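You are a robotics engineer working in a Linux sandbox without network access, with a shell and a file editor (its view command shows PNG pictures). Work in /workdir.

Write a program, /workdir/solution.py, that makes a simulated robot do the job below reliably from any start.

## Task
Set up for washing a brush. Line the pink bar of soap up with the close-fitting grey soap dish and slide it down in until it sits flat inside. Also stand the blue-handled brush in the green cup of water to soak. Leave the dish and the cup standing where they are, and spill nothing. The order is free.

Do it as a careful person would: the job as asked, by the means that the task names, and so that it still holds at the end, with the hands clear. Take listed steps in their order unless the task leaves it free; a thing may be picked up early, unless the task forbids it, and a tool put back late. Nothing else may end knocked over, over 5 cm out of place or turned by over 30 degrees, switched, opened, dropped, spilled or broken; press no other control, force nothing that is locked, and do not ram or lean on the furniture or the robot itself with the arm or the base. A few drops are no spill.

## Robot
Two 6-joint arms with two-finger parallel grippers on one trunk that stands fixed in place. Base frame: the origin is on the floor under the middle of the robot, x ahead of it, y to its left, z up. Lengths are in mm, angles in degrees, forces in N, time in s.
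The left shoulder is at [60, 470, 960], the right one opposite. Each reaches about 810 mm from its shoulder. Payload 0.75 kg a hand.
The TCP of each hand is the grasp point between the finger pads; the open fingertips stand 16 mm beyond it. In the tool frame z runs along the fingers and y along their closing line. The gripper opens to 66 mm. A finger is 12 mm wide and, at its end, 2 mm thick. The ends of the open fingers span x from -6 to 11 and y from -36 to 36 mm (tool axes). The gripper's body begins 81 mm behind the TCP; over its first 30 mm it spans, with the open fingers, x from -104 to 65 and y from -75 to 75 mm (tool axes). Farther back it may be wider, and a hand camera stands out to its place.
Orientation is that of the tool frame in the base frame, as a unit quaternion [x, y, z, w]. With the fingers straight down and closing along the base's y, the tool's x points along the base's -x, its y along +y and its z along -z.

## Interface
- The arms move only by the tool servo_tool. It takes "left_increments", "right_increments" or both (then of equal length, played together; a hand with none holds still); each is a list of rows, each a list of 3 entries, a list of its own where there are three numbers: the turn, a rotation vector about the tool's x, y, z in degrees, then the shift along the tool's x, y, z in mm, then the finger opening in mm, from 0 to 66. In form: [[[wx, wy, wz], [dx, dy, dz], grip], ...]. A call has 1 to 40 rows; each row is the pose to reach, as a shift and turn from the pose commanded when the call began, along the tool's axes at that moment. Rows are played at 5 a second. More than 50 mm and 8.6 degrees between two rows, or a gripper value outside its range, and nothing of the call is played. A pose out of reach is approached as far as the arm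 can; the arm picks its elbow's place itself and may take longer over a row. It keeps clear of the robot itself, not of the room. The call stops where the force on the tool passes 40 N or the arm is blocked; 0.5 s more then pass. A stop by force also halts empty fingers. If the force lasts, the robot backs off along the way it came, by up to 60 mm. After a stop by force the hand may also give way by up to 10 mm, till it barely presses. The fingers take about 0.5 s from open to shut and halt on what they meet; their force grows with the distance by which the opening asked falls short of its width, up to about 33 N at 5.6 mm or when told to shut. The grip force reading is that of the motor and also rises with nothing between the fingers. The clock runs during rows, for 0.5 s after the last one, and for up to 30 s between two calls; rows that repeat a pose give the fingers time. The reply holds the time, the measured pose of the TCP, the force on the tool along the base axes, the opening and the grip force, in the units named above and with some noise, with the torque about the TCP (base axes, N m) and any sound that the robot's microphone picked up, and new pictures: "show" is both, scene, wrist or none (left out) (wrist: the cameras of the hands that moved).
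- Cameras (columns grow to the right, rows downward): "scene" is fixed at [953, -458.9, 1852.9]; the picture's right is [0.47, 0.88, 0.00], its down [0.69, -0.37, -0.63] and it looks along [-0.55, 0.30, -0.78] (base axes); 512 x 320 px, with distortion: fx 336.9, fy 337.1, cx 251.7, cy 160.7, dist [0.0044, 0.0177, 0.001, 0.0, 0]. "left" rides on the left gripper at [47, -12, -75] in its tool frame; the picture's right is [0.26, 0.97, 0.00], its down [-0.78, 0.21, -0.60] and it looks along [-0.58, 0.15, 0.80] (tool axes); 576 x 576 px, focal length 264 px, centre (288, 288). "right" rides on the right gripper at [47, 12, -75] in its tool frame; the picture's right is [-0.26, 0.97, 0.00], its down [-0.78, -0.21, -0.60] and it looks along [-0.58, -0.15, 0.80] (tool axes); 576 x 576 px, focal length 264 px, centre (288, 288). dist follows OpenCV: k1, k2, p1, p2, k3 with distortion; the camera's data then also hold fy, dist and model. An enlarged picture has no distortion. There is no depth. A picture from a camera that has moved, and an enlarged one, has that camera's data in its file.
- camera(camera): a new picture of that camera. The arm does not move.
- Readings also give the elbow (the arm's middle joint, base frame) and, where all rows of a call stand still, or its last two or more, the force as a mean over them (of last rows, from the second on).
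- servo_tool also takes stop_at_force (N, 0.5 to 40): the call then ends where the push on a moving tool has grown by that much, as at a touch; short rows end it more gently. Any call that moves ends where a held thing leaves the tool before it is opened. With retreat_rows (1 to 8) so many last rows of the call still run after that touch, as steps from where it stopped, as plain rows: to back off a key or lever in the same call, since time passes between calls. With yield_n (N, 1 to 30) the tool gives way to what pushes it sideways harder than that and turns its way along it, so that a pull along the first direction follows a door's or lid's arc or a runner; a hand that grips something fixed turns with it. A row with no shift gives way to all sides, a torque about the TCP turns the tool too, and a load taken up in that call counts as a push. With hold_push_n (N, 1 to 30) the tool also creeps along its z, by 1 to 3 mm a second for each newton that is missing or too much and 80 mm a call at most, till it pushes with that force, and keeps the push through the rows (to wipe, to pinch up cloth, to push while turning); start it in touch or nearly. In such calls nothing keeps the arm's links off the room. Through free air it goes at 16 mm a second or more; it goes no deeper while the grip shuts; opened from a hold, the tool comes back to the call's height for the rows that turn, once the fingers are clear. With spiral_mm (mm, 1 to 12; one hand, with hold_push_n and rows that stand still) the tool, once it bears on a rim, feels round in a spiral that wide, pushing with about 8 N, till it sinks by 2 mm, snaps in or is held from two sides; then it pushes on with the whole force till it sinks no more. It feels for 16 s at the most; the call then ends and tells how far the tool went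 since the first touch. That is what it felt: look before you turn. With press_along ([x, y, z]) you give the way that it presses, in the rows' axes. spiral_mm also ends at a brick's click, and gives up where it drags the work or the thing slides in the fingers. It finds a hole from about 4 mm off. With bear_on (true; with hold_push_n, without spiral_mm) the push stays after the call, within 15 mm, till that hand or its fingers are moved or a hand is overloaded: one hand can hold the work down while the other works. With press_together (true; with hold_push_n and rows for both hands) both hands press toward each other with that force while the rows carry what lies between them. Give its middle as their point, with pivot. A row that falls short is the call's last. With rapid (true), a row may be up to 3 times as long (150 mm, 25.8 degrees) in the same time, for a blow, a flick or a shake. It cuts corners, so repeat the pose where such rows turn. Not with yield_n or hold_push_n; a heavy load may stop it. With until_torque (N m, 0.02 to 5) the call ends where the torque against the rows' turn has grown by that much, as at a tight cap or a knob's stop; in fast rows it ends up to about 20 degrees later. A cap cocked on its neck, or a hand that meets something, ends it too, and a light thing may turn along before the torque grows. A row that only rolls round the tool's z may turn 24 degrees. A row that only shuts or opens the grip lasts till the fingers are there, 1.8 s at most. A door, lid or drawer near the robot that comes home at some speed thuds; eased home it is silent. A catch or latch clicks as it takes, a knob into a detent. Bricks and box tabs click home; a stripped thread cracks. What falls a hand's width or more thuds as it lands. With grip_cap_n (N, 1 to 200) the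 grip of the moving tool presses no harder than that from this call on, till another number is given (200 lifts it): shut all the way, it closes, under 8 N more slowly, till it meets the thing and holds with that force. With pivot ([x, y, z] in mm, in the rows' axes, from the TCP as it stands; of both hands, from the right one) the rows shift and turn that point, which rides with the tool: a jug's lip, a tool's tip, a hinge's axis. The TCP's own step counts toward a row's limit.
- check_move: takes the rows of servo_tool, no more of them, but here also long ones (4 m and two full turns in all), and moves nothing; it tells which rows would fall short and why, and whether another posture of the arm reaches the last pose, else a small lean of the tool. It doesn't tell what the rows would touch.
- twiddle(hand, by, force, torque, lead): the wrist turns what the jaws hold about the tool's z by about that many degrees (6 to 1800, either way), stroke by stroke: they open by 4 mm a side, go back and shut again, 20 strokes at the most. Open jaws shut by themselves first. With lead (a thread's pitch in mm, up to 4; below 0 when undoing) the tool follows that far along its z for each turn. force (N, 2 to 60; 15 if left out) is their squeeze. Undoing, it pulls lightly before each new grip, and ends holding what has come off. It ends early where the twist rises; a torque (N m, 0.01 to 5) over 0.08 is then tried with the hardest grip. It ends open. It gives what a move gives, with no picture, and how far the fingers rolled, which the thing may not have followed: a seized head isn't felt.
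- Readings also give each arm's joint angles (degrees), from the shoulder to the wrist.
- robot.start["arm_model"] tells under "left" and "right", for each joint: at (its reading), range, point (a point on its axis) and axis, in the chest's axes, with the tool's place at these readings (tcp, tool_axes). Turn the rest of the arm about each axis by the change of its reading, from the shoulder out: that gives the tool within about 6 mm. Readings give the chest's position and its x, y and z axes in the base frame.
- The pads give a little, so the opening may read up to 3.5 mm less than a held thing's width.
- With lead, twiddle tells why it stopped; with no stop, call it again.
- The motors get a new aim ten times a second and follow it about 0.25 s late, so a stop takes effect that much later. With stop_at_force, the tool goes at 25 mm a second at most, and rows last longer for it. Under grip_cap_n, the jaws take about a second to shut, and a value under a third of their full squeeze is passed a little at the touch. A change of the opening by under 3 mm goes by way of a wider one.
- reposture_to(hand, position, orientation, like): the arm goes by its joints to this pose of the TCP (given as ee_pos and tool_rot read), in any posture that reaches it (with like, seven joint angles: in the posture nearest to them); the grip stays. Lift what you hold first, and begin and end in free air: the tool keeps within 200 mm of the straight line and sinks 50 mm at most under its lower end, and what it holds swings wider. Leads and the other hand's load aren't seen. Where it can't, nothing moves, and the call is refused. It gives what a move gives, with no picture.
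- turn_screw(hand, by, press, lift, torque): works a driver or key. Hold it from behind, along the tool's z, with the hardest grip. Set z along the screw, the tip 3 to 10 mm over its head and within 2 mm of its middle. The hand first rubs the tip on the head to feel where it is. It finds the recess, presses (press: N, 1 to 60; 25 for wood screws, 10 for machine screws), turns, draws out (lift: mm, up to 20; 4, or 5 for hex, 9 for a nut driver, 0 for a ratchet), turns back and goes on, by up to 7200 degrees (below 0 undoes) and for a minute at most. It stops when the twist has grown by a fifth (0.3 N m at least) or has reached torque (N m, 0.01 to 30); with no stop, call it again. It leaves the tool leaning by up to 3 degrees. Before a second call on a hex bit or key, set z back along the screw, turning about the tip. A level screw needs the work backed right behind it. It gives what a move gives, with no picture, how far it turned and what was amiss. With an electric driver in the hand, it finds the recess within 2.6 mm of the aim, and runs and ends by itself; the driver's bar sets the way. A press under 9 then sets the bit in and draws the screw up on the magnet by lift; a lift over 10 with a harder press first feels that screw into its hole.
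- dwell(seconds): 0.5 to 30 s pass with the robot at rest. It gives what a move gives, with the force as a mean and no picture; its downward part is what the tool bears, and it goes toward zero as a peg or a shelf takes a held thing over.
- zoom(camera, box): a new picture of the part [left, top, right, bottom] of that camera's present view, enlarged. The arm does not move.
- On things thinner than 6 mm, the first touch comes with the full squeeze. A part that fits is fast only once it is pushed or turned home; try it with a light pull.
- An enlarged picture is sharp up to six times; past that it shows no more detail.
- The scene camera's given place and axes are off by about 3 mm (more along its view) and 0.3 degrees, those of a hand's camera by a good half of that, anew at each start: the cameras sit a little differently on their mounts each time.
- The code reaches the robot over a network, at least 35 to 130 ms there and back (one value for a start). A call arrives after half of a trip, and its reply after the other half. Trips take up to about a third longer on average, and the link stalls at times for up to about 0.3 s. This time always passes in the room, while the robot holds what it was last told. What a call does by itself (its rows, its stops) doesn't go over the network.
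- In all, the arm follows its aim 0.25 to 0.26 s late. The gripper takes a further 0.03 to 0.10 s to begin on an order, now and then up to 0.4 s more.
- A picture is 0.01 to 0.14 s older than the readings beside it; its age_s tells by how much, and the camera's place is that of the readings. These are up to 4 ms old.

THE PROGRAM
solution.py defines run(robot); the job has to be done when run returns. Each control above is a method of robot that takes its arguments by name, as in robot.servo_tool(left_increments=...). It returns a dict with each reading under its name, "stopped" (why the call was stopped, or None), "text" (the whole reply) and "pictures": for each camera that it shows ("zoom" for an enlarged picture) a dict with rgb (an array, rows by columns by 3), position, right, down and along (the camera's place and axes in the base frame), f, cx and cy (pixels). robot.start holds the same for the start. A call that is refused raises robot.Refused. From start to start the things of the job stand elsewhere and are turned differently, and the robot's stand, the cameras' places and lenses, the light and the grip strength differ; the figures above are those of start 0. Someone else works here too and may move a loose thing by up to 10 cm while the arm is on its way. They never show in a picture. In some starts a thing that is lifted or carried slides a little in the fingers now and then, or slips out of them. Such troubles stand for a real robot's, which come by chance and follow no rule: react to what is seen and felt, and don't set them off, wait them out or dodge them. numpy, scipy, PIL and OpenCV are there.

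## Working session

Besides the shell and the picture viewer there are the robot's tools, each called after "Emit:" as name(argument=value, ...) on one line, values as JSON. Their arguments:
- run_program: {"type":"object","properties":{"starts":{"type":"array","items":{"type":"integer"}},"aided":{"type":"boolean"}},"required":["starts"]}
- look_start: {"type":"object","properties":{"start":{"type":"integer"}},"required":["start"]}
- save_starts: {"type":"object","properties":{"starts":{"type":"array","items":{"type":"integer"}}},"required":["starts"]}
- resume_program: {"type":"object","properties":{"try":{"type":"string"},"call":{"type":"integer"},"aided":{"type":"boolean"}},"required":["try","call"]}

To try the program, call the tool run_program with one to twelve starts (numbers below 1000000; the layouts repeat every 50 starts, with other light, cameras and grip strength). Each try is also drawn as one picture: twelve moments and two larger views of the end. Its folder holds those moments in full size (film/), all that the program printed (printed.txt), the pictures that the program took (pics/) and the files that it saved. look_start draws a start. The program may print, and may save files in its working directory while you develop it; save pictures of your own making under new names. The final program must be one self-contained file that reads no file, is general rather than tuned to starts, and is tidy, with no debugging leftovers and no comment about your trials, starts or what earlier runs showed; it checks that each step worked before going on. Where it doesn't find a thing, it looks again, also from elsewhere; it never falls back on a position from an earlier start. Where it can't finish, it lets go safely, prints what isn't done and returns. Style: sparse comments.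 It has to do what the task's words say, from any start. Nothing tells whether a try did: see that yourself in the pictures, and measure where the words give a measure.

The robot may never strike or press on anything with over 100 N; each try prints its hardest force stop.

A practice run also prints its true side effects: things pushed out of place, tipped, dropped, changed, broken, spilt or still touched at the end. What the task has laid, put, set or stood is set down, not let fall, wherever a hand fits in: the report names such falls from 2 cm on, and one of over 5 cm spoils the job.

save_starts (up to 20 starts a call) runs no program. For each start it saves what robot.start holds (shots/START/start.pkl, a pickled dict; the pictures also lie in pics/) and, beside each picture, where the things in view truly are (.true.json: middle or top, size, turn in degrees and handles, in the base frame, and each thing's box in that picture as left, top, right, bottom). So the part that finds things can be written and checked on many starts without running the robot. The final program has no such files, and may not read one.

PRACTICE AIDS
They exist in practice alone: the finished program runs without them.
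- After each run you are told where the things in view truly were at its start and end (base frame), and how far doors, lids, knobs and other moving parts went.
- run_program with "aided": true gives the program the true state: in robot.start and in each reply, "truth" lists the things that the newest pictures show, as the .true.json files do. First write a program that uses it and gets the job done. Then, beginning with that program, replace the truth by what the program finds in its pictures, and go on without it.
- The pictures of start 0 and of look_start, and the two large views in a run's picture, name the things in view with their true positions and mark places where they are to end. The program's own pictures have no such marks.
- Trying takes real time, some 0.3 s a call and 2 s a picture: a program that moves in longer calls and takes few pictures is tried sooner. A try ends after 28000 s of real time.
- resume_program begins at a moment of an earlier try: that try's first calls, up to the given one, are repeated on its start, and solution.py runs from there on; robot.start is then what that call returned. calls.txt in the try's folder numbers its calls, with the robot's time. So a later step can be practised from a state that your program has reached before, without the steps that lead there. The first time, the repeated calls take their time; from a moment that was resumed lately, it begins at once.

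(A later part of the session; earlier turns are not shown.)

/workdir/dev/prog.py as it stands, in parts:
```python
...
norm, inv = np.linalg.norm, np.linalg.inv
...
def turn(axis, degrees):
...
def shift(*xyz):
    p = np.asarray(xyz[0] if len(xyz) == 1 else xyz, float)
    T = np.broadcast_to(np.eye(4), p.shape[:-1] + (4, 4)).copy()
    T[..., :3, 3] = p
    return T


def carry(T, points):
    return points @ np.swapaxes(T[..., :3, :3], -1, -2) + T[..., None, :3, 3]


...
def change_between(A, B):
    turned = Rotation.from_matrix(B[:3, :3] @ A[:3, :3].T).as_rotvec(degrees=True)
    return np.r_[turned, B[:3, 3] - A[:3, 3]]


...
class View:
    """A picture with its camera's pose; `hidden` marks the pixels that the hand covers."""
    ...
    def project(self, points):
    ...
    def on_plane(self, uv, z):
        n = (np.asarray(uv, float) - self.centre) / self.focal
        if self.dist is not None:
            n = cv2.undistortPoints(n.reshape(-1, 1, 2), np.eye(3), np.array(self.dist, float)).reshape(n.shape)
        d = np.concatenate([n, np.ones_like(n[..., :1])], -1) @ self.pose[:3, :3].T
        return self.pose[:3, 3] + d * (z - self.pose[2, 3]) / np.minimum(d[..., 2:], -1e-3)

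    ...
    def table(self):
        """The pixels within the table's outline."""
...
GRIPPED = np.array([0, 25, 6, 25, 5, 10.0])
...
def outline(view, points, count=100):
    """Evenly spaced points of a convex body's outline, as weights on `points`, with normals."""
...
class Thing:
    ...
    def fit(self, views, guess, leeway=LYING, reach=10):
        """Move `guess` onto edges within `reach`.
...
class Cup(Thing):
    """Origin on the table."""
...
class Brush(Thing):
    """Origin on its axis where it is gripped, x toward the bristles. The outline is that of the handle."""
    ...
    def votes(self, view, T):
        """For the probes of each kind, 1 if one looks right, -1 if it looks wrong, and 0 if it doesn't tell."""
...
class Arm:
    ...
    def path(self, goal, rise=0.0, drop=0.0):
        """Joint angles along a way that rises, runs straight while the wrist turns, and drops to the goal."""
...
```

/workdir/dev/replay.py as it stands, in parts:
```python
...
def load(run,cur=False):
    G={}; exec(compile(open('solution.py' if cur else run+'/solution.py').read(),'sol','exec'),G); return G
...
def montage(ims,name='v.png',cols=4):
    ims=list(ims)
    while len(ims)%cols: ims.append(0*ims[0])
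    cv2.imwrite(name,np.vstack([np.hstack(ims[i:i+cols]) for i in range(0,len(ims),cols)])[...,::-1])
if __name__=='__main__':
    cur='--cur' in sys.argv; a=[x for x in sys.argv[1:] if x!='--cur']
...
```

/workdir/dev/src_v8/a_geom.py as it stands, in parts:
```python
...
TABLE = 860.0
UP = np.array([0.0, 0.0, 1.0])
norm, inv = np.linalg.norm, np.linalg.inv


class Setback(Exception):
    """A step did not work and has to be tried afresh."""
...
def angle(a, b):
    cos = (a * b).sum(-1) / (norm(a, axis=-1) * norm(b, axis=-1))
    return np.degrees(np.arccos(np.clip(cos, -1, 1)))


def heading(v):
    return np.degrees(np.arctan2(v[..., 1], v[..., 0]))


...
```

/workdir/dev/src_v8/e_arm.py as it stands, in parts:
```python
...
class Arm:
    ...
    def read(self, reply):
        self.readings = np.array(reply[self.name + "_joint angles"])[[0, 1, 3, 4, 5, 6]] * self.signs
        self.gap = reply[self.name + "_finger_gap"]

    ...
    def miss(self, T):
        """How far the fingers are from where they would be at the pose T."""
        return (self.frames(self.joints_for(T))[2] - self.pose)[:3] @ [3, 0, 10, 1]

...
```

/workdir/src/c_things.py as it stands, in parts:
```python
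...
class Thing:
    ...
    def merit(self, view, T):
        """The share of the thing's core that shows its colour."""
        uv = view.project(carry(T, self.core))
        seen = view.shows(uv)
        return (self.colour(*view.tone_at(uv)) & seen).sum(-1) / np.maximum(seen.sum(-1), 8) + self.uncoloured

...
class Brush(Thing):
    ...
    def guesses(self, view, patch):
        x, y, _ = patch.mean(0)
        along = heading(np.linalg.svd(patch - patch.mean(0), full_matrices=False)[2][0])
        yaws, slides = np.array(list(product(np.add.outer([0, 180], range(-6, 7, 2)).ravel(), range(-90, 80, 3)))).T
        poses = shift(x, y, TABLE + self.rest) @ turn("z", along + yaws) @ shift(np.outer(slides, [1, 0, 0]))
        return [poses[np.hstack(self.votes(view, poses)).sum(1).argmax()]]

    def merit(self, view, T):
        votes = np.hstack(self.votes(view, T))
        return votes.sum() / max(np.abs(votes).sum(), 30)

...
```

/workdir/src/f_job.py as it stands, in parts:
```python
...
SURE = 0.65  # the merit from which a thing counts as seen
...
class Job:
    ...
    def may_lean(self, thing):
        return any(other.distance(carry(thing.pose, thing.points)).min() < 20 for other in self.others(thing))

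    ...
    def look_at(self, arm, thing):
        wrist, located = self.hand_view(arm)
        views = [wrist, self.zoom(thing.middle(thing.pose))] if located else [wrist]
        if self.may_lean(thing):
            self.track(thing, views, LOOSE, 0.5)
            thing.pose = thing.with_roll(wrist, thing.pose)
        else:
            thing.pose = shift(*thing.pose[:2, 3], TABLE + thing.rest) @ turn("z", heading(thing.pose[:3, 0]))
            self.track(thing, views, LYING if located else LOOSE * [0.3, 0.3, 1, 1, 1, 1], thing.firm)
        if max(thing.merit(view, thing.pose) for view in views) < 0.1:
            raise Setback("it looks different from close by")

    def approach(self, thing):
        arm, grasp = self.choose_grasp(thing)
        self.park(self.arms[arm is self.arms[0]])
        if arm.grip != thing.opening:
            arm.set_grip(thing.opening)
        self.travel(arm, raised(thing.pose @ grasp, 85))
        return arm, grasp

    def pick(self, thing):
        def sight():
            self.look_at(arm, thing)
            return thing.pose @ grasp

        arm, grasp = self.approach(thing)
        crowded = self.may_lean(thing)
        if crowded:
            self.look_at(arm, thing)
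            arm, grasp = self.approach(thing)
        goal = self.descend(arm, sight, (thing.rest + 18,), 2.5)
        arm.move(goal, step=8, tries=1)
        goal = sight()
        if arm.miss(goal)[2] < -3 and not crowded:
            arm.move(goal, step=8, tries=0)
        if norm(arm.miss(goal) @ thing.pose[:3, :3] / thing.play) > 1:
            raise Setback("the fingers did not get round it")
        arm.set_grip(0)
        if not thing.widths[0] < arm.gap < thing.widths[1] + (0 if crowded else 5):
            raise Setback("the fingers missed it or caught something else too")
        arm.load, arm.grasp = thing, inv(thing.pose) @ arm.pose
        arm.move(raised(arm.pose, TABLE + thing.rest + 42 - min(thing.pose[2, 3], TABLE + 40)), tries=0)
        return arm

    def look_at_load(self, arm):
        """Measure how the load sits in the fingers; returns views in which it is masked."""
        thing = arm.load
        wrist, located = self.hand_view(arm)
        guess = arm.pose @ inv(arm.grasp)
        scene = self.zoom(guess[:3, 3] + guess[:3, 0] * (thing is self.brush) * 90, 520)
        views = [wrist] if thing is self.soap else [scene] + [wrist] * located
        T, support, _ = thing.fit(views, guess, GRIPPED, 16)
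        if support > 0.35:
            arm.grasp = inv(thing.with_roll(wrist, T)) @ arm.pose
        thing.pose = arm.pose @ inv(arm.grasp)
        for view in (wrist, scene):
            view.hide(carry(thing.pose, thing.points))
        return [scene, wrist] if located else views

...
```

```bash
cd /workdir && cat > dev/w1.py <<'E'
import sys,glob,pickle,time; sys.path.insert(0,'dev')
from prog import *
import replay
np.set_printoptions(precision=0,suppress=True,linewidth=200)
def unpack(d):
    v=View.__new__(View); v.__dict__.update(d); v.rgb=cv2.imdecode(d['rgb'],1).astype(np.float32); v.hidden=cv2.imdecode(d['hidden'],0); return v
b=Brush(Cup())
def tally(views,T): return sum(np.concatenate(b.votes(v,T),-1).sum(-1) for v in views)
def slid(views,T,tool):
    x,_,z=(inv(T)@tool)[:3]@[3,0,10,1]
    sw,sl,dr=np.array(list(product(range(-120,121,4),range(-70,81,5),(-6,0,6)))).T
    poses=T@shift(x,0,z)@turn('y',sw)@shift(np.column_stack([-sl,0*sl,dr]))
    t=tally(views,poses); k=t.argmax(); return poses[k],t[k],(sw[k],sl[k],dr[k])
if __name__=='__main__':
  for f in sorted(glob.glob('dev/loads/*.pkl')):
    if sys.argv[1:] and not any(a in f for a in sys.argv[1:]): continue
    for L in pickle.load(open(f,'rb')):
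        w,s=unpack(L['wrist']),unpack(L['scene']); guess=L['pose']@inv(L['before']); views=[s]+[w]*L['located']
        T,sup,vis=b.fit(views,guess,GRIPPED,16)
        t0=time.time(); H,t,p=slid([s,w],guess,L['pose']); dt=time.time()-t0
        T2,sup2,vis2=b.fit(views,H,GRIPPED,16)
        d=change_between(np.eye(4),inv(T)@T2)
        print(f[10:-4],L['n'],'v',len(views),f'sup {sup:.2f} {sup2:.2f} votes g {tally([s,w],guess)} T {tally([s],T)}+{tally([w],T)} H {t} T2 {tally([s],T2)}+{tally([w],T2)}',np.array(p),f'd {d[1]:.0f} {d[3]:.0f} {d[5]:.0f}', '<<' if abs(d[1])>4 or abs(d[3])>6 else '')
E
python dev/w1.py
```

```text
023_start19 47 v 1 sup 0.30 0.00 votes g 22 T 13+9 H 29 T2 3+26 [-100    5    0] d -99 -1 -4 <<
023_start19 71 v 1 sup 0.36 0.36 votes g 43 T 28+10 H 43 T2 20+9 [  4 -50   0] d -0 4 -1 
023_start19 75 v 2 sup 0.91 0.91 votes g 58 T 48+18 H 66 T2 48+18 [  0 -45   0] d 0 -0 0 
023_start19 78 v 2 sup 0.87 0.87 votes g 77 T 59+18 H 73 T2 59+18 [  0 -45   0] d -0 -0 0 
023_start19 81 v 2 sup 0.85 0.59 votes g 39 T 16+18 H 47 T2 31+19 [  0 -25   0] d -0 -17 -1 <<
023_start19 85 v 2 sup 0.88 0.87 votes g 34 T 21+18 H 38 T2 21+18 [ -4 -35   0] d 0 -0 0 
023_start24 31 v 1 sup 0.84 0.81 votes g 103 T 71+26 H 102 T2 69+26 [0 0 0] d 0 -0 0 
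023_start24 63 v 1 sup 0.00 0.00 votes g 45 T 29+16 H 50 T2 31+19 [  0 -45   0] d -0 0 2 
023_start24 69 v 1 sup 0.93 0.97 votes g 31 T 50+16 H 73 T2 47+15 [  0 -55   0] d -0 1 0 
023_start24 72 v 1 sup 0.89 0.94 votes g 74 T 17+16 H 76 T2 18+16 [  0 -45   6] d -0 1 0 
023_start24 75 v 2 sup 0.88 0.50 votes g 30 T 14+19 H 47 T2 32+18 [  0 -20   0] d 0 -19 0 <<
023_start24 78 v 2 sup 0.87 0.88 votes g 31 T 11+19 H 36 T2 11+19 [  0 -40   0] d 0 -0 -0 
028_start48 96 v 2 sup 1.00 1.00 votes g 31 T 35+13 H 61 T2 35+13 [16 -5 -6] d 0 -0 -0 
028_start48 154 v 2 sup 1.00 1.00 votes g 52 T 33+19 H 61 T2 33+18 [ 4 10 -6] d -0 0 -0 
028_start48 159 v 2 sup 0.99 0.99 votes g 54 T 36+18 H 66 T2 36+17 [ 4 15 -6] d -0 0 -0 
028_start48 162 v 2 sup 0.99 0.99 votes g 53 T 35+18 H 66 T2 35+17 [ 4 15 -6] d -0 0 -0 
028_start48 190 v 2 sup 0.99 1.00 votes g 55 T 31+24 H 59 T2 33+23 [ 8 10 -6] d 1 -0 -1 
028_start48 194 v 1 sup 0.94 0.94 votes g 25 T 54+29 H 90 T2 50+27 [  0 -15  -6] d -2 4 -1 
028_start48 199 v 2 sup 0.98 0.96 votes g 77 T 51+29 H 87 T2 50+29 [ -4 -20  -6] d -1 1 -0 
028_start48 202 v 2 sup 0.92 0.91 votes g 52 T 23+28 H 65 T2 26+29 [ -4 -20  -6] d -1 2 -0 
028_start48 206 v 2 sup 0.84 0.85 votes g 35 T 5+28 H 43 T2 6+28 [ -8 -20  -6] d -1 3 0 
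035_start25 113 v 1 sup 0.70 0.70 votes g -1 T 65+25 H 92 T2 65+24 [16 -5 -6] d 0 1 -0 
035_start25 118 v 2 sup 0.92 0.91 votes g 95 T 73+22 H 98 T2 73+22 [ 0  0 -6] d -0 -0 -0 
035_start25 123 v 2 sup 0.92 0.92 votes g 89 T 68+21 H 97 T2 69+21 [ 4  0 -6] d -0 -0 0 
035_start25 151 v 2 sup 0.81 0.82 votes g 80 T 53+27 H 82 T2 53+26 [-4 -5 -6] d -0 1 -0 
035_start25 155 v 2 sup 0.85 0.85 votes g 52 T 44+27 H 86 T2 44+27 [ 4 -5  0] d -0 0 -0 
035_start25 160 v 2 sup 0.87 0.87 votes g 74 T 33+28 H 79 T2 37+28 [  0 -15  -6] d -0 1 -0 
035_start25 163 v 2 sup 0.91 0.75 votes g 35 T 8+28 H 50 T2 12+28 [ 0 10  0] d -0 -12 -0 <<
035_start25 166 v 2 sup 0.90 0.90 votes g 34 T 6+28 H 35 T2 6+28 [  0 -10   0] d 0 0 -0 
036_start318 75 v 2 sup 0.98 0.98 votes g 45 T 36+7 H 57 T2 36+7 [12 10 -6] d 1 -1 -0 
036_start318 79 v 1 sup 0.90 0.42 votes g 37 T 40+11 H 44 T2 -7+4 [ 4 45  0] d 1 -34 2 <<
036_start318 83 v 1 sup 0.93 0.93 votes g 46 T 33+4 H 45 T2 33+3 [ 0 -5  0] d 0 0 -0 
036_start318 88 v 1 sup 0.89 0.00 votes g 19 T 9+6 H 37 T2 11+26 [-56 -30  -6] d -56 22 21 <<
036_start318 93 v 1 sup 0.93 0.00 votes g 9 T 7+7 H 38 T2 12+26 [-56 -30  -6] d -56 21 21 <<
040_start511 106 v 1 sup 0.98 1.00 votes g 70 T 47+25 H 80 T2 47+29 [ 0  0 -6] d 1 0 -1 
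040_start511 112 v 1 sup 0.73 0.73 votes g 34 T 39+-3 H 42 T2 41+-2 [ 4 10  0] d 0 -0 0 
040_start511 115 v 1 sup 0.88 0.88 votes g 27 T 32+-3 H 43 T2 32+-2 [ 0 -5 -6] d -0 -0 -0 
040_start511 118 v 1 sup 0.91 0.00 votes g 12 T 12+-1 H 32 T2 6+26 [-108  -35    0] d -108 -11 37 <<
040_start511 121 v 1 sup 0.86 0.00 votes g 14 T 10+-2 H 26 T2 7+19 [-104  -30    6] d -102 -13 32 <<
040_start529 232 v 2 sup 0.92 0.91 votes g 98 T 67+24 H 98 T2 66+24 [4 0 0] d 0 0 0 
040_start529 261 v 1 sup 0.90 0.90 votes g 102 T 74+27 H 101 T2 74+27 [0 0 0] d 0 -0 0 
040_start529 265 v 1 sup 0.85 0.85 votes g 68 T 50+27 H 86 T2 50+27 [  0 -10   0] d 0 1 0 
040_start529 268 v 1 sup 0.89 0.91 votes g 76 T 40+26 H 85 T2 40+26 [ 0 -5  0] d 0 -1 -0 
040_start529 272 v 2 sup 0.87 0.90 votes g 28 T 16+27 H 52 T2 14+27 [ 0 20  0] d -0 1 0 
040_start529 275 v 1 sup 0.75 0.75 votes g 40 T 9+27 H 40 T2 11+27 [  0 -10   0] d 0 -0 0 
041_start561 56 v 1 sup 0.69 0.68 votes g 81 T 54+33 H 90 T2 59+27 [ 0 -5 -6] d 1 5 -3 
041_start561 61 v 2 sup 0.79 0.81 votes g 89 T 57+32 H 92 T2 59+32 [4 0 0] d 0 3 0 
041_start561 65 v 1 sup 0.56 0.58 votes g 82 T 53+30 H 93 T2 59+32 [-4 -5 -6] d -1 8 -2 <<
041_start561 93 v 1 sup 0.59 0.58 votes g 70 T 43+27 H 75 T2 44+25 [-4 -5 -6] d -2 1 -3 
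041_start561 98 v 1 sup 0.97 0.97 votes g 23 T 13+15 H 42 T2 13+15 [-4  0 -6] d 0 0 -0 
041_start561 102 v 1 sup 0.88 0.56 votes g 35 T 20+13 H 53 T2 19+15 [ 0 45  0] d 0 -27 0 <<
041_start561 105 v 1 sup 0.83 0.00 votes g 36 T 10+14 H 38 T2 3+35 [ 96 -10   0] d 97 -9 -8 <<
041_start561 108 v 1 sup 0.85 0.00 votes g 16 T 4+11 H 35 T2 5+30 [100   0   0] d 99 -6 3 <<
041_start598 108 v 2 sup 1.00 1.00 votes g 53 T 37+10 H 62 T2 37+10 [ 0  0 -6] d 0 0 -0 
041_start598 113 v 2 sup 1.00 1.00 votes g 40 T 35+7 H 50 T2 35+7 [12 15 -6] d 1 -2 0 
041_start598 116 v 1 sup 0.97 1.00 votes g 43 T 35+8 H 53 T2 37+6 [ 8 10 -6] d 4 -6 -1 
041_start598 144 v 2 sup 1.00 0.99 votes g 57 T 33+24 H 60 T2 33+23 [-8 -5  0] d -0 0 0 
041_start598 148 v 1 sup 0.95 0.95 votes g 50 T 39+26 H 71 T2 40+25 [ 0  0 -6] d -1 -1 -2 
041_start598 153 v 2 sup 0.96 0.95 votes g 57 T 36+27 H 81 T2 43+27 [ -4 -15  -6] d -0 1 -0 
041_start598 156 v 2 sup 0.92 0.93 votes g 37 T 9+27 H 51 T2 10+27 [-4 -5 -6] d -0 -0 -0 
041_start598 161 v 2 sup 0.83 0.78 votes g 33 T 6+27 H 39 T2 9+28 [ -8 -15  -6] d -4 4 -1 
042_start1000 88 v 2 sup 0.92 1.00 votes g 53 T 36+22 H 59 T2 35+28 [ 0  0 -6] d -1 3 -1 
042_start1000 92 v 2 sup 0.99 0.98 votes g 66 T 36+28 H 67 T2 35+27 [ 0  5 -6] d -0 -0 -0 
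042_start1000 97 v 2 sup 0.94 0.95 votes g 64 T 34+25 H 64 T2 35+27 [ 0  0 -6] d 0 0 -0 
042_start1000 123 v 2 sup 0.97 0.98 votes g 33 T 16+24 H 37 T2 16+21 [-8 -5  6] d -5 1 6 <<
042_start1000 128 v 2 sup 0.82 0.67 votes g 52 T 18+24 H 58 T2 27+27 [  8 -10  -6] d 1 -3 -6 
042_start1000 132 v 2 sup 1.00 1.00 votes g 34 T 27+22 H 49 T2 30+22 [-12  -5   6] d -2 -0 2 
042_start1000 137 v 2 sup 1.00 0.99 votes g 52 T 28+25 H 59 T2 31+26 [  8 -10  -6] d 4 -1 -4 <<
042_start1000 140 v 2 sup 1.00 0.99 votes g 52 T 29+22 H 60 T2 33+23 [12  0 -6] d 5 -2 -5 <<
042_start1000 143 v 2 sup 1.00 1.00 votes g 54 T 32+22 H 60 T2 33+25 [12  5 -6] d 5 -2 -5 <<
042_start1005 67 v 1 sup 0.98 0.98 votes g 91 T 65+25 H 90 T2 65+25 [ 0 -5  0] d 0 0 -1 
042_start1005 72 v 1 sup 0.97 1.00 votes g 33 T 38+21 H 65 T2 15+19 [  0 -35   6] d -2 24 4 <<
042_start1005 77 v 1 sup 0.95 0.89 votes g 34 T 28+25 H 70 T2 -2+11 [ -4 -15  -6] d -2 5 -2 
042_start1005 81 v 1 sup 0.55 0.55 votes g 34 T 15+23 H 46 T2 16+23 [ -4 -10  -6] d -6 0 -7 <<
042_start1005 84 v 1 sup 0.63 0.00 votes g 19 T -6+24 H 39 T2 13+26 [-28  -5   6] d -28 -8 4 <<
042_start1012 131 v 2 sup 1.00 1.00 votes g 42 T 31+4 H 52 T2 31+6 [ 8  0 -6] d 0 0 -0 
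042_start1012 135 v 1 sup 0.50 0.00 votes g 36 T 39+3 H 84 T2 56+28 [ 64 -40   0] d 63 16 -35 <<
042_start1012 140 v 1 sup 0.67 0.00 votes g 43 T 33+3 H 79 T2 53+26 [ 72 -40   0] d 72 3 -37 <<
042_start1012 144 v 1 sup 0.74 0.48 votes g 7 T -7+2 H 52 T2 19+-5 [ 92 -55  -6] d 101 -21 -55 <<
042_start1012 149 v 1 sup 0.79 0.45 votes g -7 T -11+2 H 39 T2 22+0 [-60  75   6] d -81 -54 -58 <<
043_start1018 72 v 2 sup 0.88 0.88 votes g 37 T 30+13 H 48 T2 32+11 [ 4 -5 -6] d 0 0 -0 
043_start1018 76 v 1 sup 1.00 1.00 votes g 9 T 49+9 H 68 T2 45+11 [  0 -25  -6] d -6 13 -0 <<
043_start1018 80 v 1 sup 1.00 1.00 votes g 43 T 38+6 H 67 T2 44+7 [-4 -5 -6] d -1 -1 -2 
043_start1018 83 v 1 sup 0.82 0.76 votes g 5 T 1+7 H 39 T2 15+7 [-12 -25  -6] d -6 16 -1 <<
043_start1018 87 v 1 sup 0.66 0.40 votes g 5 T -3+8 H 32 T2 6+16 [-60 -15  -6] d -51 5 15 <<
043_start1020 79 v 2 sup 0.98 0.98 votes g 76 T 55+21 H 77 T2 55+21 [ 0  0 -6] d -0 -0 -0 
043_start1020 84 v 2 sup 0.55 0.61 votes g 8 T -6+24 H 53 T2 30+14 [-32  55  -6] d -39 -39 -33 <<
043_start1020 88 v 2 sup 0.75 0.83 votes g 8 T -1+23 H 70 T2 45+23 [-12 -50   0] d -12 12 7 <<
043_start1020 91 v 2 sup 0.78 0.98 votes g 25 T 4+24 H 86 T2 57+21 [-12 -30   0] d -6 -1 4 <<
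043_start1020 96 v 2 sup 0.87 0.98 votes g 30 T 7+21 H 55 T2 22+22 [-12 -15   0] d -4 -1 2 <<
043_start1020 100 v 2 sup 0.78 0.41 votes g 27 T 2+22 H 57 T2 12+27 [-36   0   0] d -41 -14 -8 <<
043_start1024 72 v 1 sup 0.70 0.66 votes g 79 T 37+20 H 84 T2 47+24 [ -4 -10  -6] d 1 14 -2 <<
043_start1024 76 v 1 sup 0.56 0.00 votes g 45 T 37+13 H 63 T2 29+34 [112 -70  -6] d 111 -27 -64 <<
043_start1024 79 v 1 sup 0.54 0.00 votes g 52 T 41+13 H 70 T2 44+26 [ 56 -35  -6] d 56 17 -33 <<
043_start1024 82 v 1 sup 0.63 0.00 votes g 18 T 1+17 H 53 T2 29+24 [120 -70  -6] d 119 -36 -58 <<
043_start1024 85 v 1 sup 0.65 0.00 votes g 11 T -8+21 H 50 T2 29+21 [120 -55  -6] d 120 -38 -45 <<
044_start1027 77 v 2 sup 0.96 0.96 votes g 92 T 73+24 H 97 T2 71+23 [0 0 0] d -0 4 0 
044_start1027 108 v 2 sup 0.97 0.98 votes g 8 T 61+24 H 91 T2 62+26 [12 -5 -6] d 0 0 -0 
044_start1027 112 v 1 sup 0.40 0.00 votes g 53 T 34+23 H 65 T2 33+32 [-96  80   6] d -98 9 -78 <<
044_start1027 116 v 1 sup 0.31 0.00 votes g 62 T 37+21 H 68 T2 33+35 [-88  75   0] d -89 5 -73 <<
044_start1027 119 v 1 sup 0.49 0.40 votes g 16 T -6+20 H 65 T2 19+28 [-64  80   0] d -43 -31 -87 <<
044_start1027 122 v 2 sup 0.66 0.71 votes g 8 T -13+24 H 54 T2 15+23 [-48  70   6] d -38 -66 -53 <<
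044_start1028 94 v 2 sup 1.00 1.00 votes g 52 T 31+29 H 58 T2 32+27 [ 8  0 -6] d 1 -0 -1 
044_start1028 99 v 1 sup 0.54 0.49 votes g 4 T 31+3 H 55 T2 5+2 [ 0  0 -6] d -0 13 0 <<
044_start1028 102 v 1 sup 0.61 0.00 votes g 29 T 31+4 H 60 T2 2+58 [ 88 -35  -6] d 88 -4 -33 <<
044_start1028 105 v 1 sup 0.80 0.25 votes g -1 T -3+5 H 51 T2 7+13 [ 4 70  6] d 7 -73 8 <<
044_start1028 108 v 1 sup 0.82 0.32 votes g -1 T -5+3 H 60 T2 17+14 [ 4 75 -6] d 7 -76 7 <<
044_start1030 70 v 2 sup 0.97 0.96 votes g 76 T 52+23 H 76 T2 53+23 [ -4 -10  -6] d 0 3 0 
044_start1030 75 v 2 sup 0.98 0.98 votes g 66 T 52+22 H 84 T2 52+22 [ -4 -25   0] d -0 2 1 
044_start1030 80 v 2 sup 0.98 0.85 votes g 71 T 52+22 H 77 T2 50+24 [ -4 -45   6] d -4 17 6 <<
044_start1030 84 v 2 sup 0.92 0.92 votes g 45 T 19+26 H 59 T2 19+24 [ -4 -25   0] d -0 0 0 
044_start1030 87 v 2 sup 0.88 0.42 votes g 32 T 8+24 H 42 T2 29+11 [-120  -25    0] d -123 -20 19 <<
044_start1031 78 v 2 sup 0.95 0.98 votes g 54 T 38+15 H 61 T2 39+18 [ 0 -5 -6] d 0 -0 -0 
044_start1031 84 v 1 sup 0.30 0.24 votes g 68 T 32+25 H 67 T2 36+25 [0 0 0] d 0 0 1 
044_start1031 89 v 1 sup 0.42 0.51 votes g 68 T 38+22 H 69 T2 39+22 [-4 -5 -6] d -5 7 -3 <<
044_start1031 94 v 1 sup 0.72 0.67 votes g 15 T -2+25 H 37 T2 -1+27 [-8 15 -6] d 2 -5 -0 
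044_start1031 98 v 1 sup 0.70 0.00 votes g 32 T 7+19 H 33 T2 9+24 [-48 -20   6] d -46 8 26 <<
044_start1032 89 v 1 sup 0.67 0.67 votes g 91 T 55+19 H 95 T2 55+18 [0 0 0] d -0 0 0 
044_start1032 95 v 1 sup 0.52 0.52 votes g 44 T 35+22 H 76 T2 28+19 [ -4 -25   0] d -4 8 1 <<
044_start1032 99 v 1 sup 0.73 0.73 votes g 55 T 39+26 H 75 T2 37+21 [  0 -10   0] d -1 1 -1 
044_start1032 102 v 1 sup 0.90 0.94 votes g 29 T -1+27 H 33 T2 -2+27 [-4  0  6] d 1 -1 1 
044_start1032 107 v 2 sup 0.86 0.81 votes g 25 T -8+26 H 34 T2 -6+26 [ -8 -20  -6] d 6 10 1 <<
045_start1041 70 v 1 sup 0.87 0.87 votes g 98 T 72+24 H 98 T2 72+25 [ 0 -5  0] d -0 0 0 
045_start1041 75 v 2 sup 0.30 0.93 votes g -36 T -34+18 H 103 T2 44+25 [100 -40   6] d 103 -17 -33 <<
045_start1041 78 v 2 sup 0.25 0.90 votes g -35 T -31+19 H 104 T2 46+28 [100 -40   6] d 93 -8 -41 <<
045_start1041 81 v 2 sup 0.25 0.85 votes g -35 T -33+19 H 104 T2 46+25 [ 96 -40   0] d 106 -17 -33 <<
045_start1041 84 v 2 sup 0.24 0.94 votes g -34 T -32+17 H 100 T2 46+29 [ 96 -40   0] d 81 3 -39 <<
045_start1045 109 v 2 sup 0.84 0.85 votes g 12 T 56+25 H 95 T2 56+25 [16  0  0] d 0 0 0 
045_start1045 134 v 2 sup 0.93 0.91 votes g 71 T 50+23 H 77 T2 50+23 [-4  5 -6] d -0 -0 -0 
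045_start1045 139 v 1 sup 0.98 1.00 votes g 42 T 26+26 H 70 T2 30+20 [  0 -20  -6] d -0 3 -0 
045_start1045 142 v 1 sup 0.97 0.97 votes g 51 T 13+25 H 73 T2 15+26 [  0 -10   0] d -0 1 -0 
045_start1045 145 v 2 sup 0.89 0.90 votes g 36 T 3+26 H 59 T2 3+26 [ 0  0 -6] d 0 -0 -0 
045_start1045 149 v 2 sup 0.94 0.74 votes g 34 T 4+25 H 33 T2 0+22 [-44 -10   6] d -17 2 18 <<
045_start1046 76 v 2 sup 0.99 0.98 votes g 87 T 64+23 H 89 T2 64+23 [0 0 0] d -0 0 0 
045_start1046 81 v 2 sup 0.95 0.95 votes g 32 T 42+26 H 81 T2 40+26 [  4 -10   0] d 0 0 0 
045_start1046 84 v 2 sup 0.94 0.95 votes g 75 T 45+26 H 78 T2 45+26 [  0 -15   0] d 0 -0 -0 
045_start1046 87 v 2 sup 0.92 0.94 votes g 28 T 14+27 H 50 T2 15+26 [ 0 10 -6] d -0 -1 0 
045_start1046 90 v 2 sup 0.89 0.89 votes g 39 T 8+27 H 40 T2 8+27 [ 0 -5  0] d -0 -0 0 
```

```bash
cd /workdir && cat > dev/w2.py <<'E'
import sys; sys.path.insert(0,'dev')
from w1 import *
import prog
ims=[]
def draw(v,Ts,label,size=400):
    P=np.vstack([carry(Ts[0],b.hull)]); uv=v.project(P); lo=np.clip(uv.min(0),0,v.size); hi=np.clip(uv.max(0),0,v.size)
    c=(lo+hi)/2; h=max((hi-lo).max()/2*1.4,40); s=size/(2*h)
    M=np.array([[s,0,size/2-s*c[0]],[0,s,size/2-s*c[1]]]); im=cv2.warpAffine(v.rgb.astype(np.uint8),M,(size,size),flags=cv2.INTER_CUBIC)
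    hid=cv2.warpAffine(v.hidden,M,(size,size),flags=cv2.INTER_NEAREST)
    cv2.drawContours(im,cv2.findContours(hid,cv2.RETR_LIST,cv2.CHAIN_APPROX_NONE)[0],-1,(255,160,0),1)
    for T,col in zip(Ts,((0,255,0),(255,0,0))):
        p=carry(T,b.points); w,_=outline(v,p,60)
        for u in v.project(np.vstack([w@p,carry(T,np.array([[139,y,0] for y in range(-12,13,4)]))]))@M[:,:2].T+M[:,2]:
            if abs(u).max()<2000: cv2.circle(im,tuple((u*16).round().astype(int).tolist()),18,col,-1,cv2.LINE_AA,4)
    cv2.putText(im,label,(4,14),0,0.5,(255,255,0),2); cv2.putText(im,label,(4,14),0,0.5,(0,0,0),1)
    return im
if __name__=='__main__':
  for a in sys.argv[1:]:
    run,n=a.split(':'); f=glob.glob(f'dev/loads/*{run}.pkl')[0]
    L=[L for L in pickle.load(open(f,'rb')) if L['n']==int(n)][0]
    w,s=unpack(L['wrist']),unpack(L['scene']); guess=L['pose']@inv(L['before']); views=[s]+[w]*L['located']
    T,sup,vis=b.fit(views,guess,GRIPPED,16); H,t,p=slid([s,w],guess,L['pose']); T2=b.fit(views,H,GRIPPED,16)[0]
    ims+=[draw(s,[T,T2],a),draw(w,[T,T2],a)]
    print(a,L['gap'],[(t['centre'],t.get('tilt')) for t in L['truth'] if 'soap' not in t['name'] and 'dish' not in t['name']], carry(T,np.array([[33,0,0]])), np.degrees(np.arcsin(-T[2,0])))
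  replay.montage(ims)
E
python dev/w2.py 1020:84 1020:91 1027:112 1027:119 1028:99 1028:105 1012:135 1012:144
```

```text
1020:84 12.8 [([598.0, 335.0, 1116.0], 71), ([586.0, 366.0, 1017.0], None)] [[ 601.  318. 1104.]] 75.85455542375412
1020:91 12.8 [([598.0, 341.0, 1092.0], 63), ([583.0, 387.0, 999.0], None)] [[ 588.  345. 1071.]] 68.7515191527806
1027:112 12.5 [([505.0, 298.0, 1114.0], 71), ([513.0, 332.0, 1015.0], None)] [[ 507.  302. 1107.]] 73.17235604632141
1027:119 12.5 [([505.0, 297.0, 1029.0], 69), ([511.0, 335.0, 931.0], None)] [[ 507.  302. 1023.]] 72.87851091677692
1028:99 12.7 [([539.0, 189.0, 1119.0], 74), ([510.0, 186.0, 1019.0], None)] [[ 534.  202. 1105.]] 73.16742622624102
1028:105 12.7 [([537.0, 187.0, 1039.0], 72), ([505.0, 177.0, 940.0], None)] [[ 532.  201. 1022.]] 72.16752647115739
1012:135 12.5 [([566.0, 334.0, 1108.0], 73), ([535.0, 328.0, 1008.0], None)] [[ 567.  335. 1099.]] 72.45030196202862
1012:144 12.5 [([569.0, 338.0, 1039.0], 72), ([538.0, 331.0, 939.0], None)] [[ 567.  335. 1017.]] 72.05745325062284
```

View /workdir/v.png

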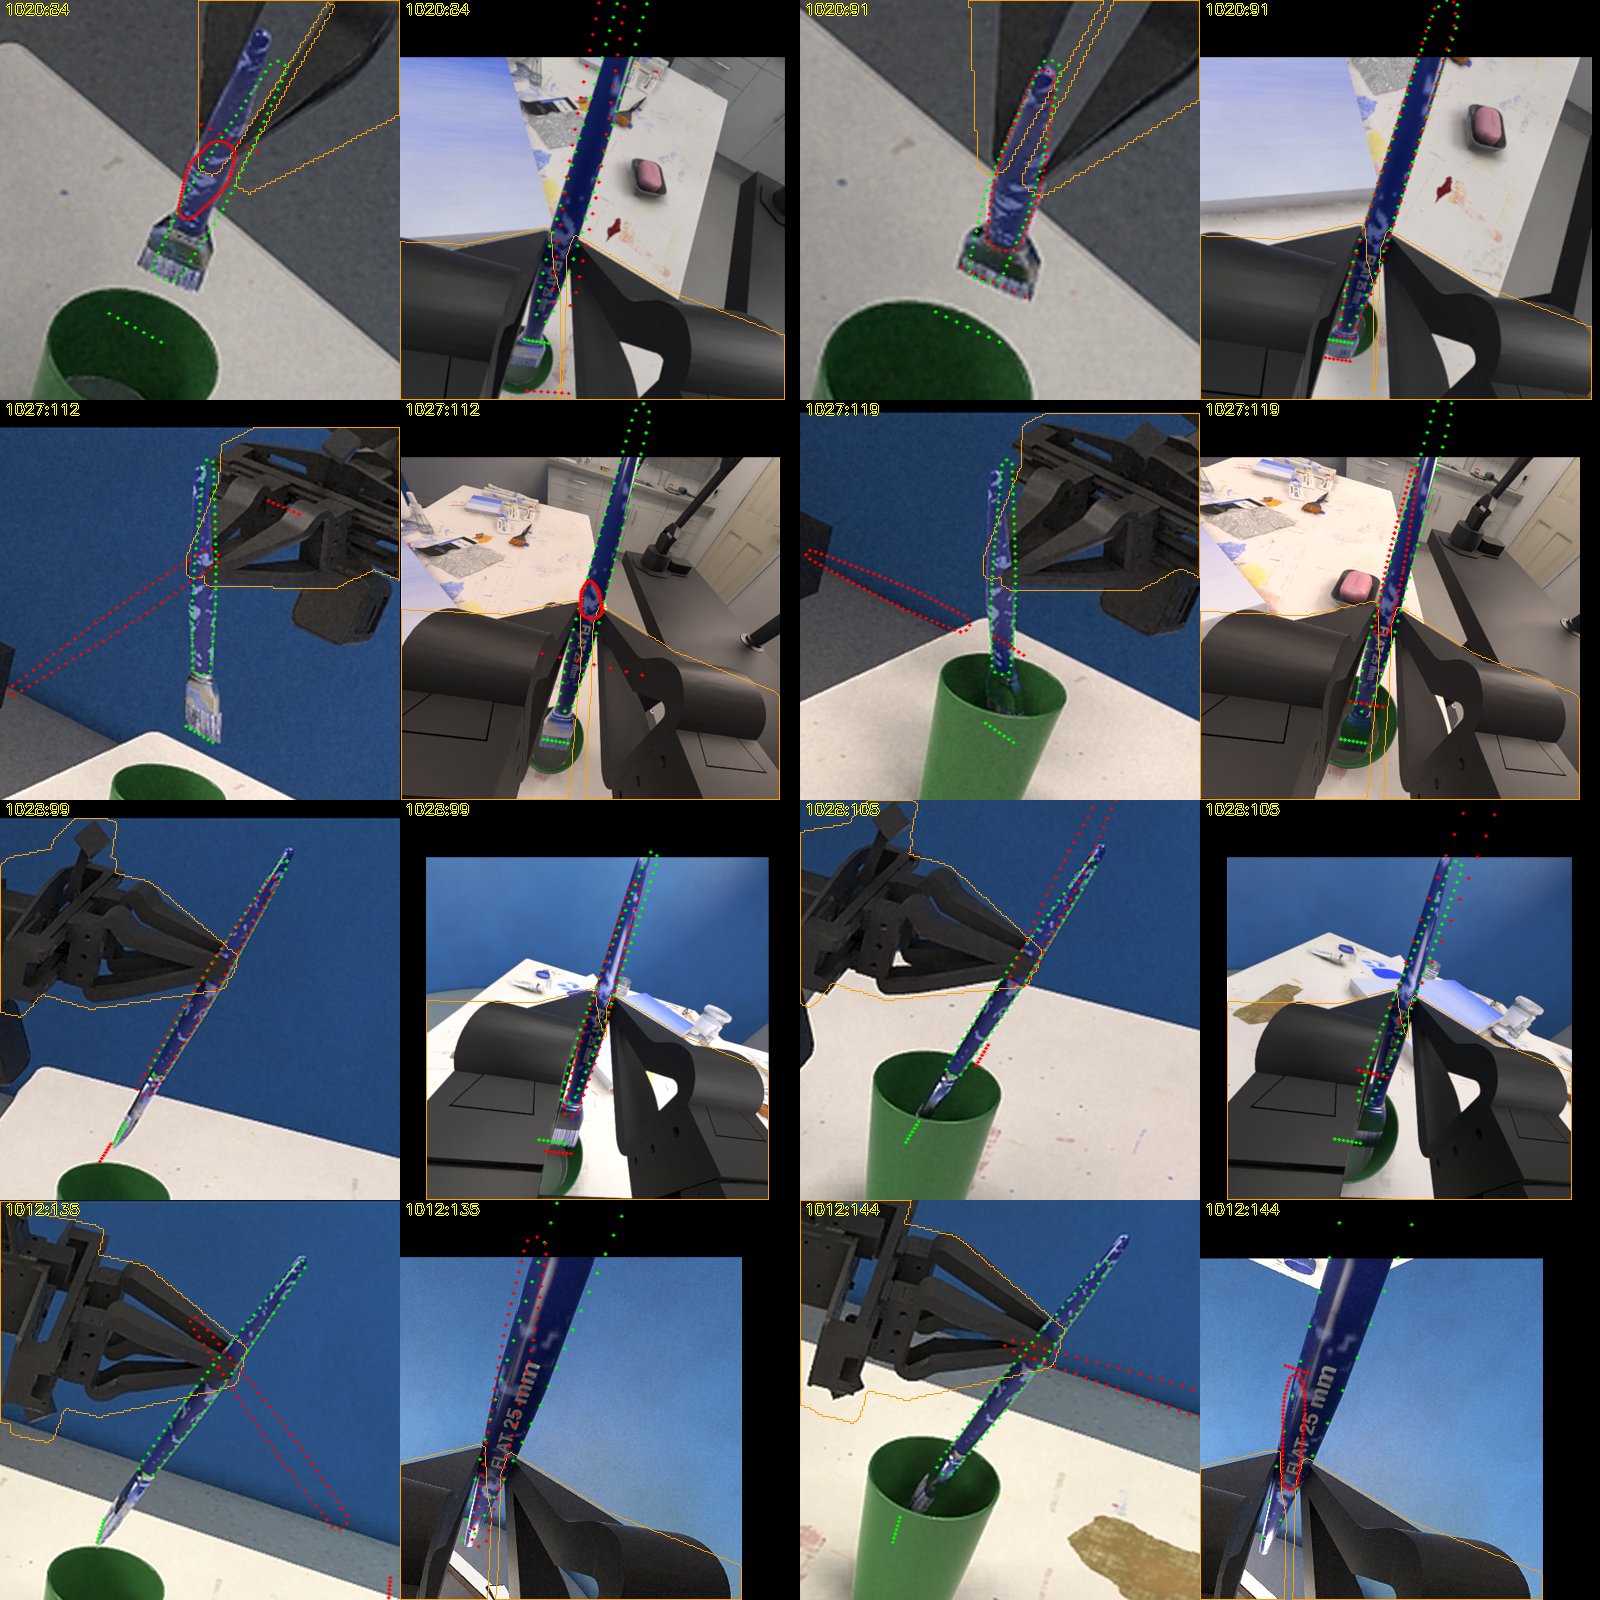

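```bash
cd /workdir && cp -r src dev/src_v9 && python - <<'E'
import re
p='src/c_things.py'; s=open(p).read()
s=s.replace('''        return [poses[np.hstack(self.votes(view, poses)).sum(1).argmax()]]

''','''        return [self.likeliest([view], poses)]

    def likeliest(self, views, poses):
        return poses[sum(np.hstack(self.votes(view, poses)).sum(1) for view in views).argmax()]

    def slid(self, views, T, tool):
        """Its likeliest pose if it has slid and swung far from T in the fingers."""
        x, _, z = (inv(T) @ tool)[:3] @ PADS
        slides = shift(np.array(list(product(range(-80, 71, 5), [0], (-6, 0, 6)))))
        poses = T @ shift(x, 0, z) @ turn("y", np.arange(-120, 121, 4))[:, None] @ slides
        return self.likeliest(views, poses.reshape(-1, 4, 4))

    def propped(self, wrist, scene):
        """Its likeliest pose among those that look the same to the scene camera but are off the table."""
        ends = scene.project(carry(self.pose, np.array([[self.END, 0, 0], [self.TIP, 0, 0]])))
        pairs = [[scene.on_plane(end, TABLE + height) for height in range(6, 150, 4)] for end in ends]
        a, b = np.moveaxis(list(product(*pairs)), 1, 0)
        poses = shift(b) @ turn("z", heading(b - a)) @ turn("y", angle(b - a, UP) - 90) @ shift(-self.TIP, 0, 0)
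        return self.likeliest([wrist, scene], poses)

''')
open(p,'w').write(s)
p='src/a_geom.py'; s=open(p).read()
s=s.replace('''UP = np.array([0.0, 0.0, 1.0])
''','''UP = np.array([0.0, 0.0, 1.0])
PADS = np.array([3, 0, 10, 1.0])  # where the fingers pinch, in the tool's frame
''')
open(p,'w').write(s)
p='src/e_arm.py'; s=open(p).read()
s=s.replace("[:3] @ [3, 0, 10, 1]","[:3] @ PADS")
open(p,'w').write(s)
p='src/f_job.py'; s=open(p).read()
s=s.replace('''if located else [wrist]
        if self.may_lean(thing):
''','''if located else [wrist]
        if thing is self.brush and thing.merit(wrist, thing.pose) < 0 and thing.merit(views[-1], thing.pose) > SURE:
            thing.pose = thing.propped(*views)
        if self.may_lean(thing):
''')
s=s.replace('''        crowded = self.may_lean(thing)
        if crowded:
            self.look_at(arm, thing)
            arm, grasp = self.approach(thing)
''','''        if self.may_lean(thing) or thing.tries > 1:
            self.look_at(arm, thing)
            arm, grasp = self.approach(thing)
        crowded = self.may_lean(thing)
''')
s=s.replace('''        if support > 0.35:
            arm.grasp''','''        if support < 0.6 and thing is self.brush:
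            far, far_support, _ = thing.fit(views, thing.slid([scene, wrist], guess, arm.pose), GRIPPED, 16)
            if far_support > max(support + 0.25, 0.65):
                arm.grasp = inv(far) @ arm.pose
                raise Setback("it has moved in the fingers")
        if support > 0.35:
            arm.grasp''')
open(p,'w').write(s)
E
./build.sh; cat runs/045_start1041/calls.txt | sed -n 66,76p | cut -c1-120; sed -n 88,96p runs/045_start1041/calls.txt | cut -c1-120; cat dev/mkpart.py
```

```text
66 71.6 s camera
67 73.9 s servo_tool
68 76.2 s servo_tool
69 76.3 s camera
70 76.8 s zoom
71 76.9 s zoom
72 80.8 s servo_tool
73 84.4 s servo_tool
74 84.4 s camera
75 85.3 s zoom
76 87.6 s servo_tool
88 101.4 s camera
89 102.3 s zoom
90 106.7 s servo_tool
91 107.5 s reposture_to
92 109.3 s servo_tool
93 109.4 s zoom
94 109.5 s zoom
95 109.7 s zoom
96 109.8 s zoom
import pickle,sys
run,call,n=sys.argv[1],int(sys.argv[2]),int(sys.argv[3])
log=pickle.load(open(f'runs/{run}/log.pkl','rb'))
rows=log[call][1]['left_increments'][:n]
open('solution.py','w').write(f'''
def run(robot):
    r=robot.servo_tool(left_increments={rows!r},show="both")
    print(r["stopped"],r["left_ee_pos"],r["left_finger_gap"],[(x["centre"],x["yaw"],x["tilt"]) for x in r["truth"] if x["name"]=="blue flat brush"])
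''')
```

Emit:
run_program(starts=[1041], aided=true)

```text
start 1041: the program ran to its end; ended at 158 s after 128 calls; force stops 0; side effects: none; picture: runs/047_start1041/film.png
truly, at the start (base frame, mm): brush soap middle [550.0, -207.0, 875.0], turned -80.0 degrees; soap dish top [469.0, -46.0, 870.0], turned 108.0 degrees; blue flat brush middle [353.0, 148.0, 866.0], turned -86.0 degrees; mixing cup middle [449.0, 352.0, 910.0], turned -27.0 degrees; blue flat brush bristles middle [361.0, 44.0, 864.0], turned to 0.4 degrees (shut 0.0, open 55.0); soap dish middle [469.0, -46.0, 872.0], turned 108.0 degrees; primary red paint tube middle [628.0, -699.0, 871.0], turned -90.0 degrees
truly, at the end (base frame, mm): brush soap middle [469.0, -46.0, 884.0], turned -73.0 degrees; soap dish top [469.0, -46.0, 870.0], turned 108.0 degrees; blue flat brush middle [441.0, 320.0, 972.0], turned 77.0 degrees; mixing cup middle [449.0, 352.0, 910.0], turned -27.0 degrees; wide flat brush middle [620.0, -498.0, 866.0], turned 83.0 degrees
truly, parts that move: blue flat brush bristles turns from 0 (shut) to 55 (open) degrees: 0.4 at the start, 0 to 0.4 on the way, 0.2 at the end; wide flat brush bristles turns from 0 (shut) to 55 (open) degrees: 0.6 at the start, 0.6 to 0.6 on the way, 0.6 at the end; mist bottle button slides from 0 (shut) to 6 (open) mm: -0 at the start, -0 to -0 on the way, -0 at the end
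Setback: it slipped out.
Done: the soap lies in the dish and the brush stands in the cup.
cpu 33 calls 128
```

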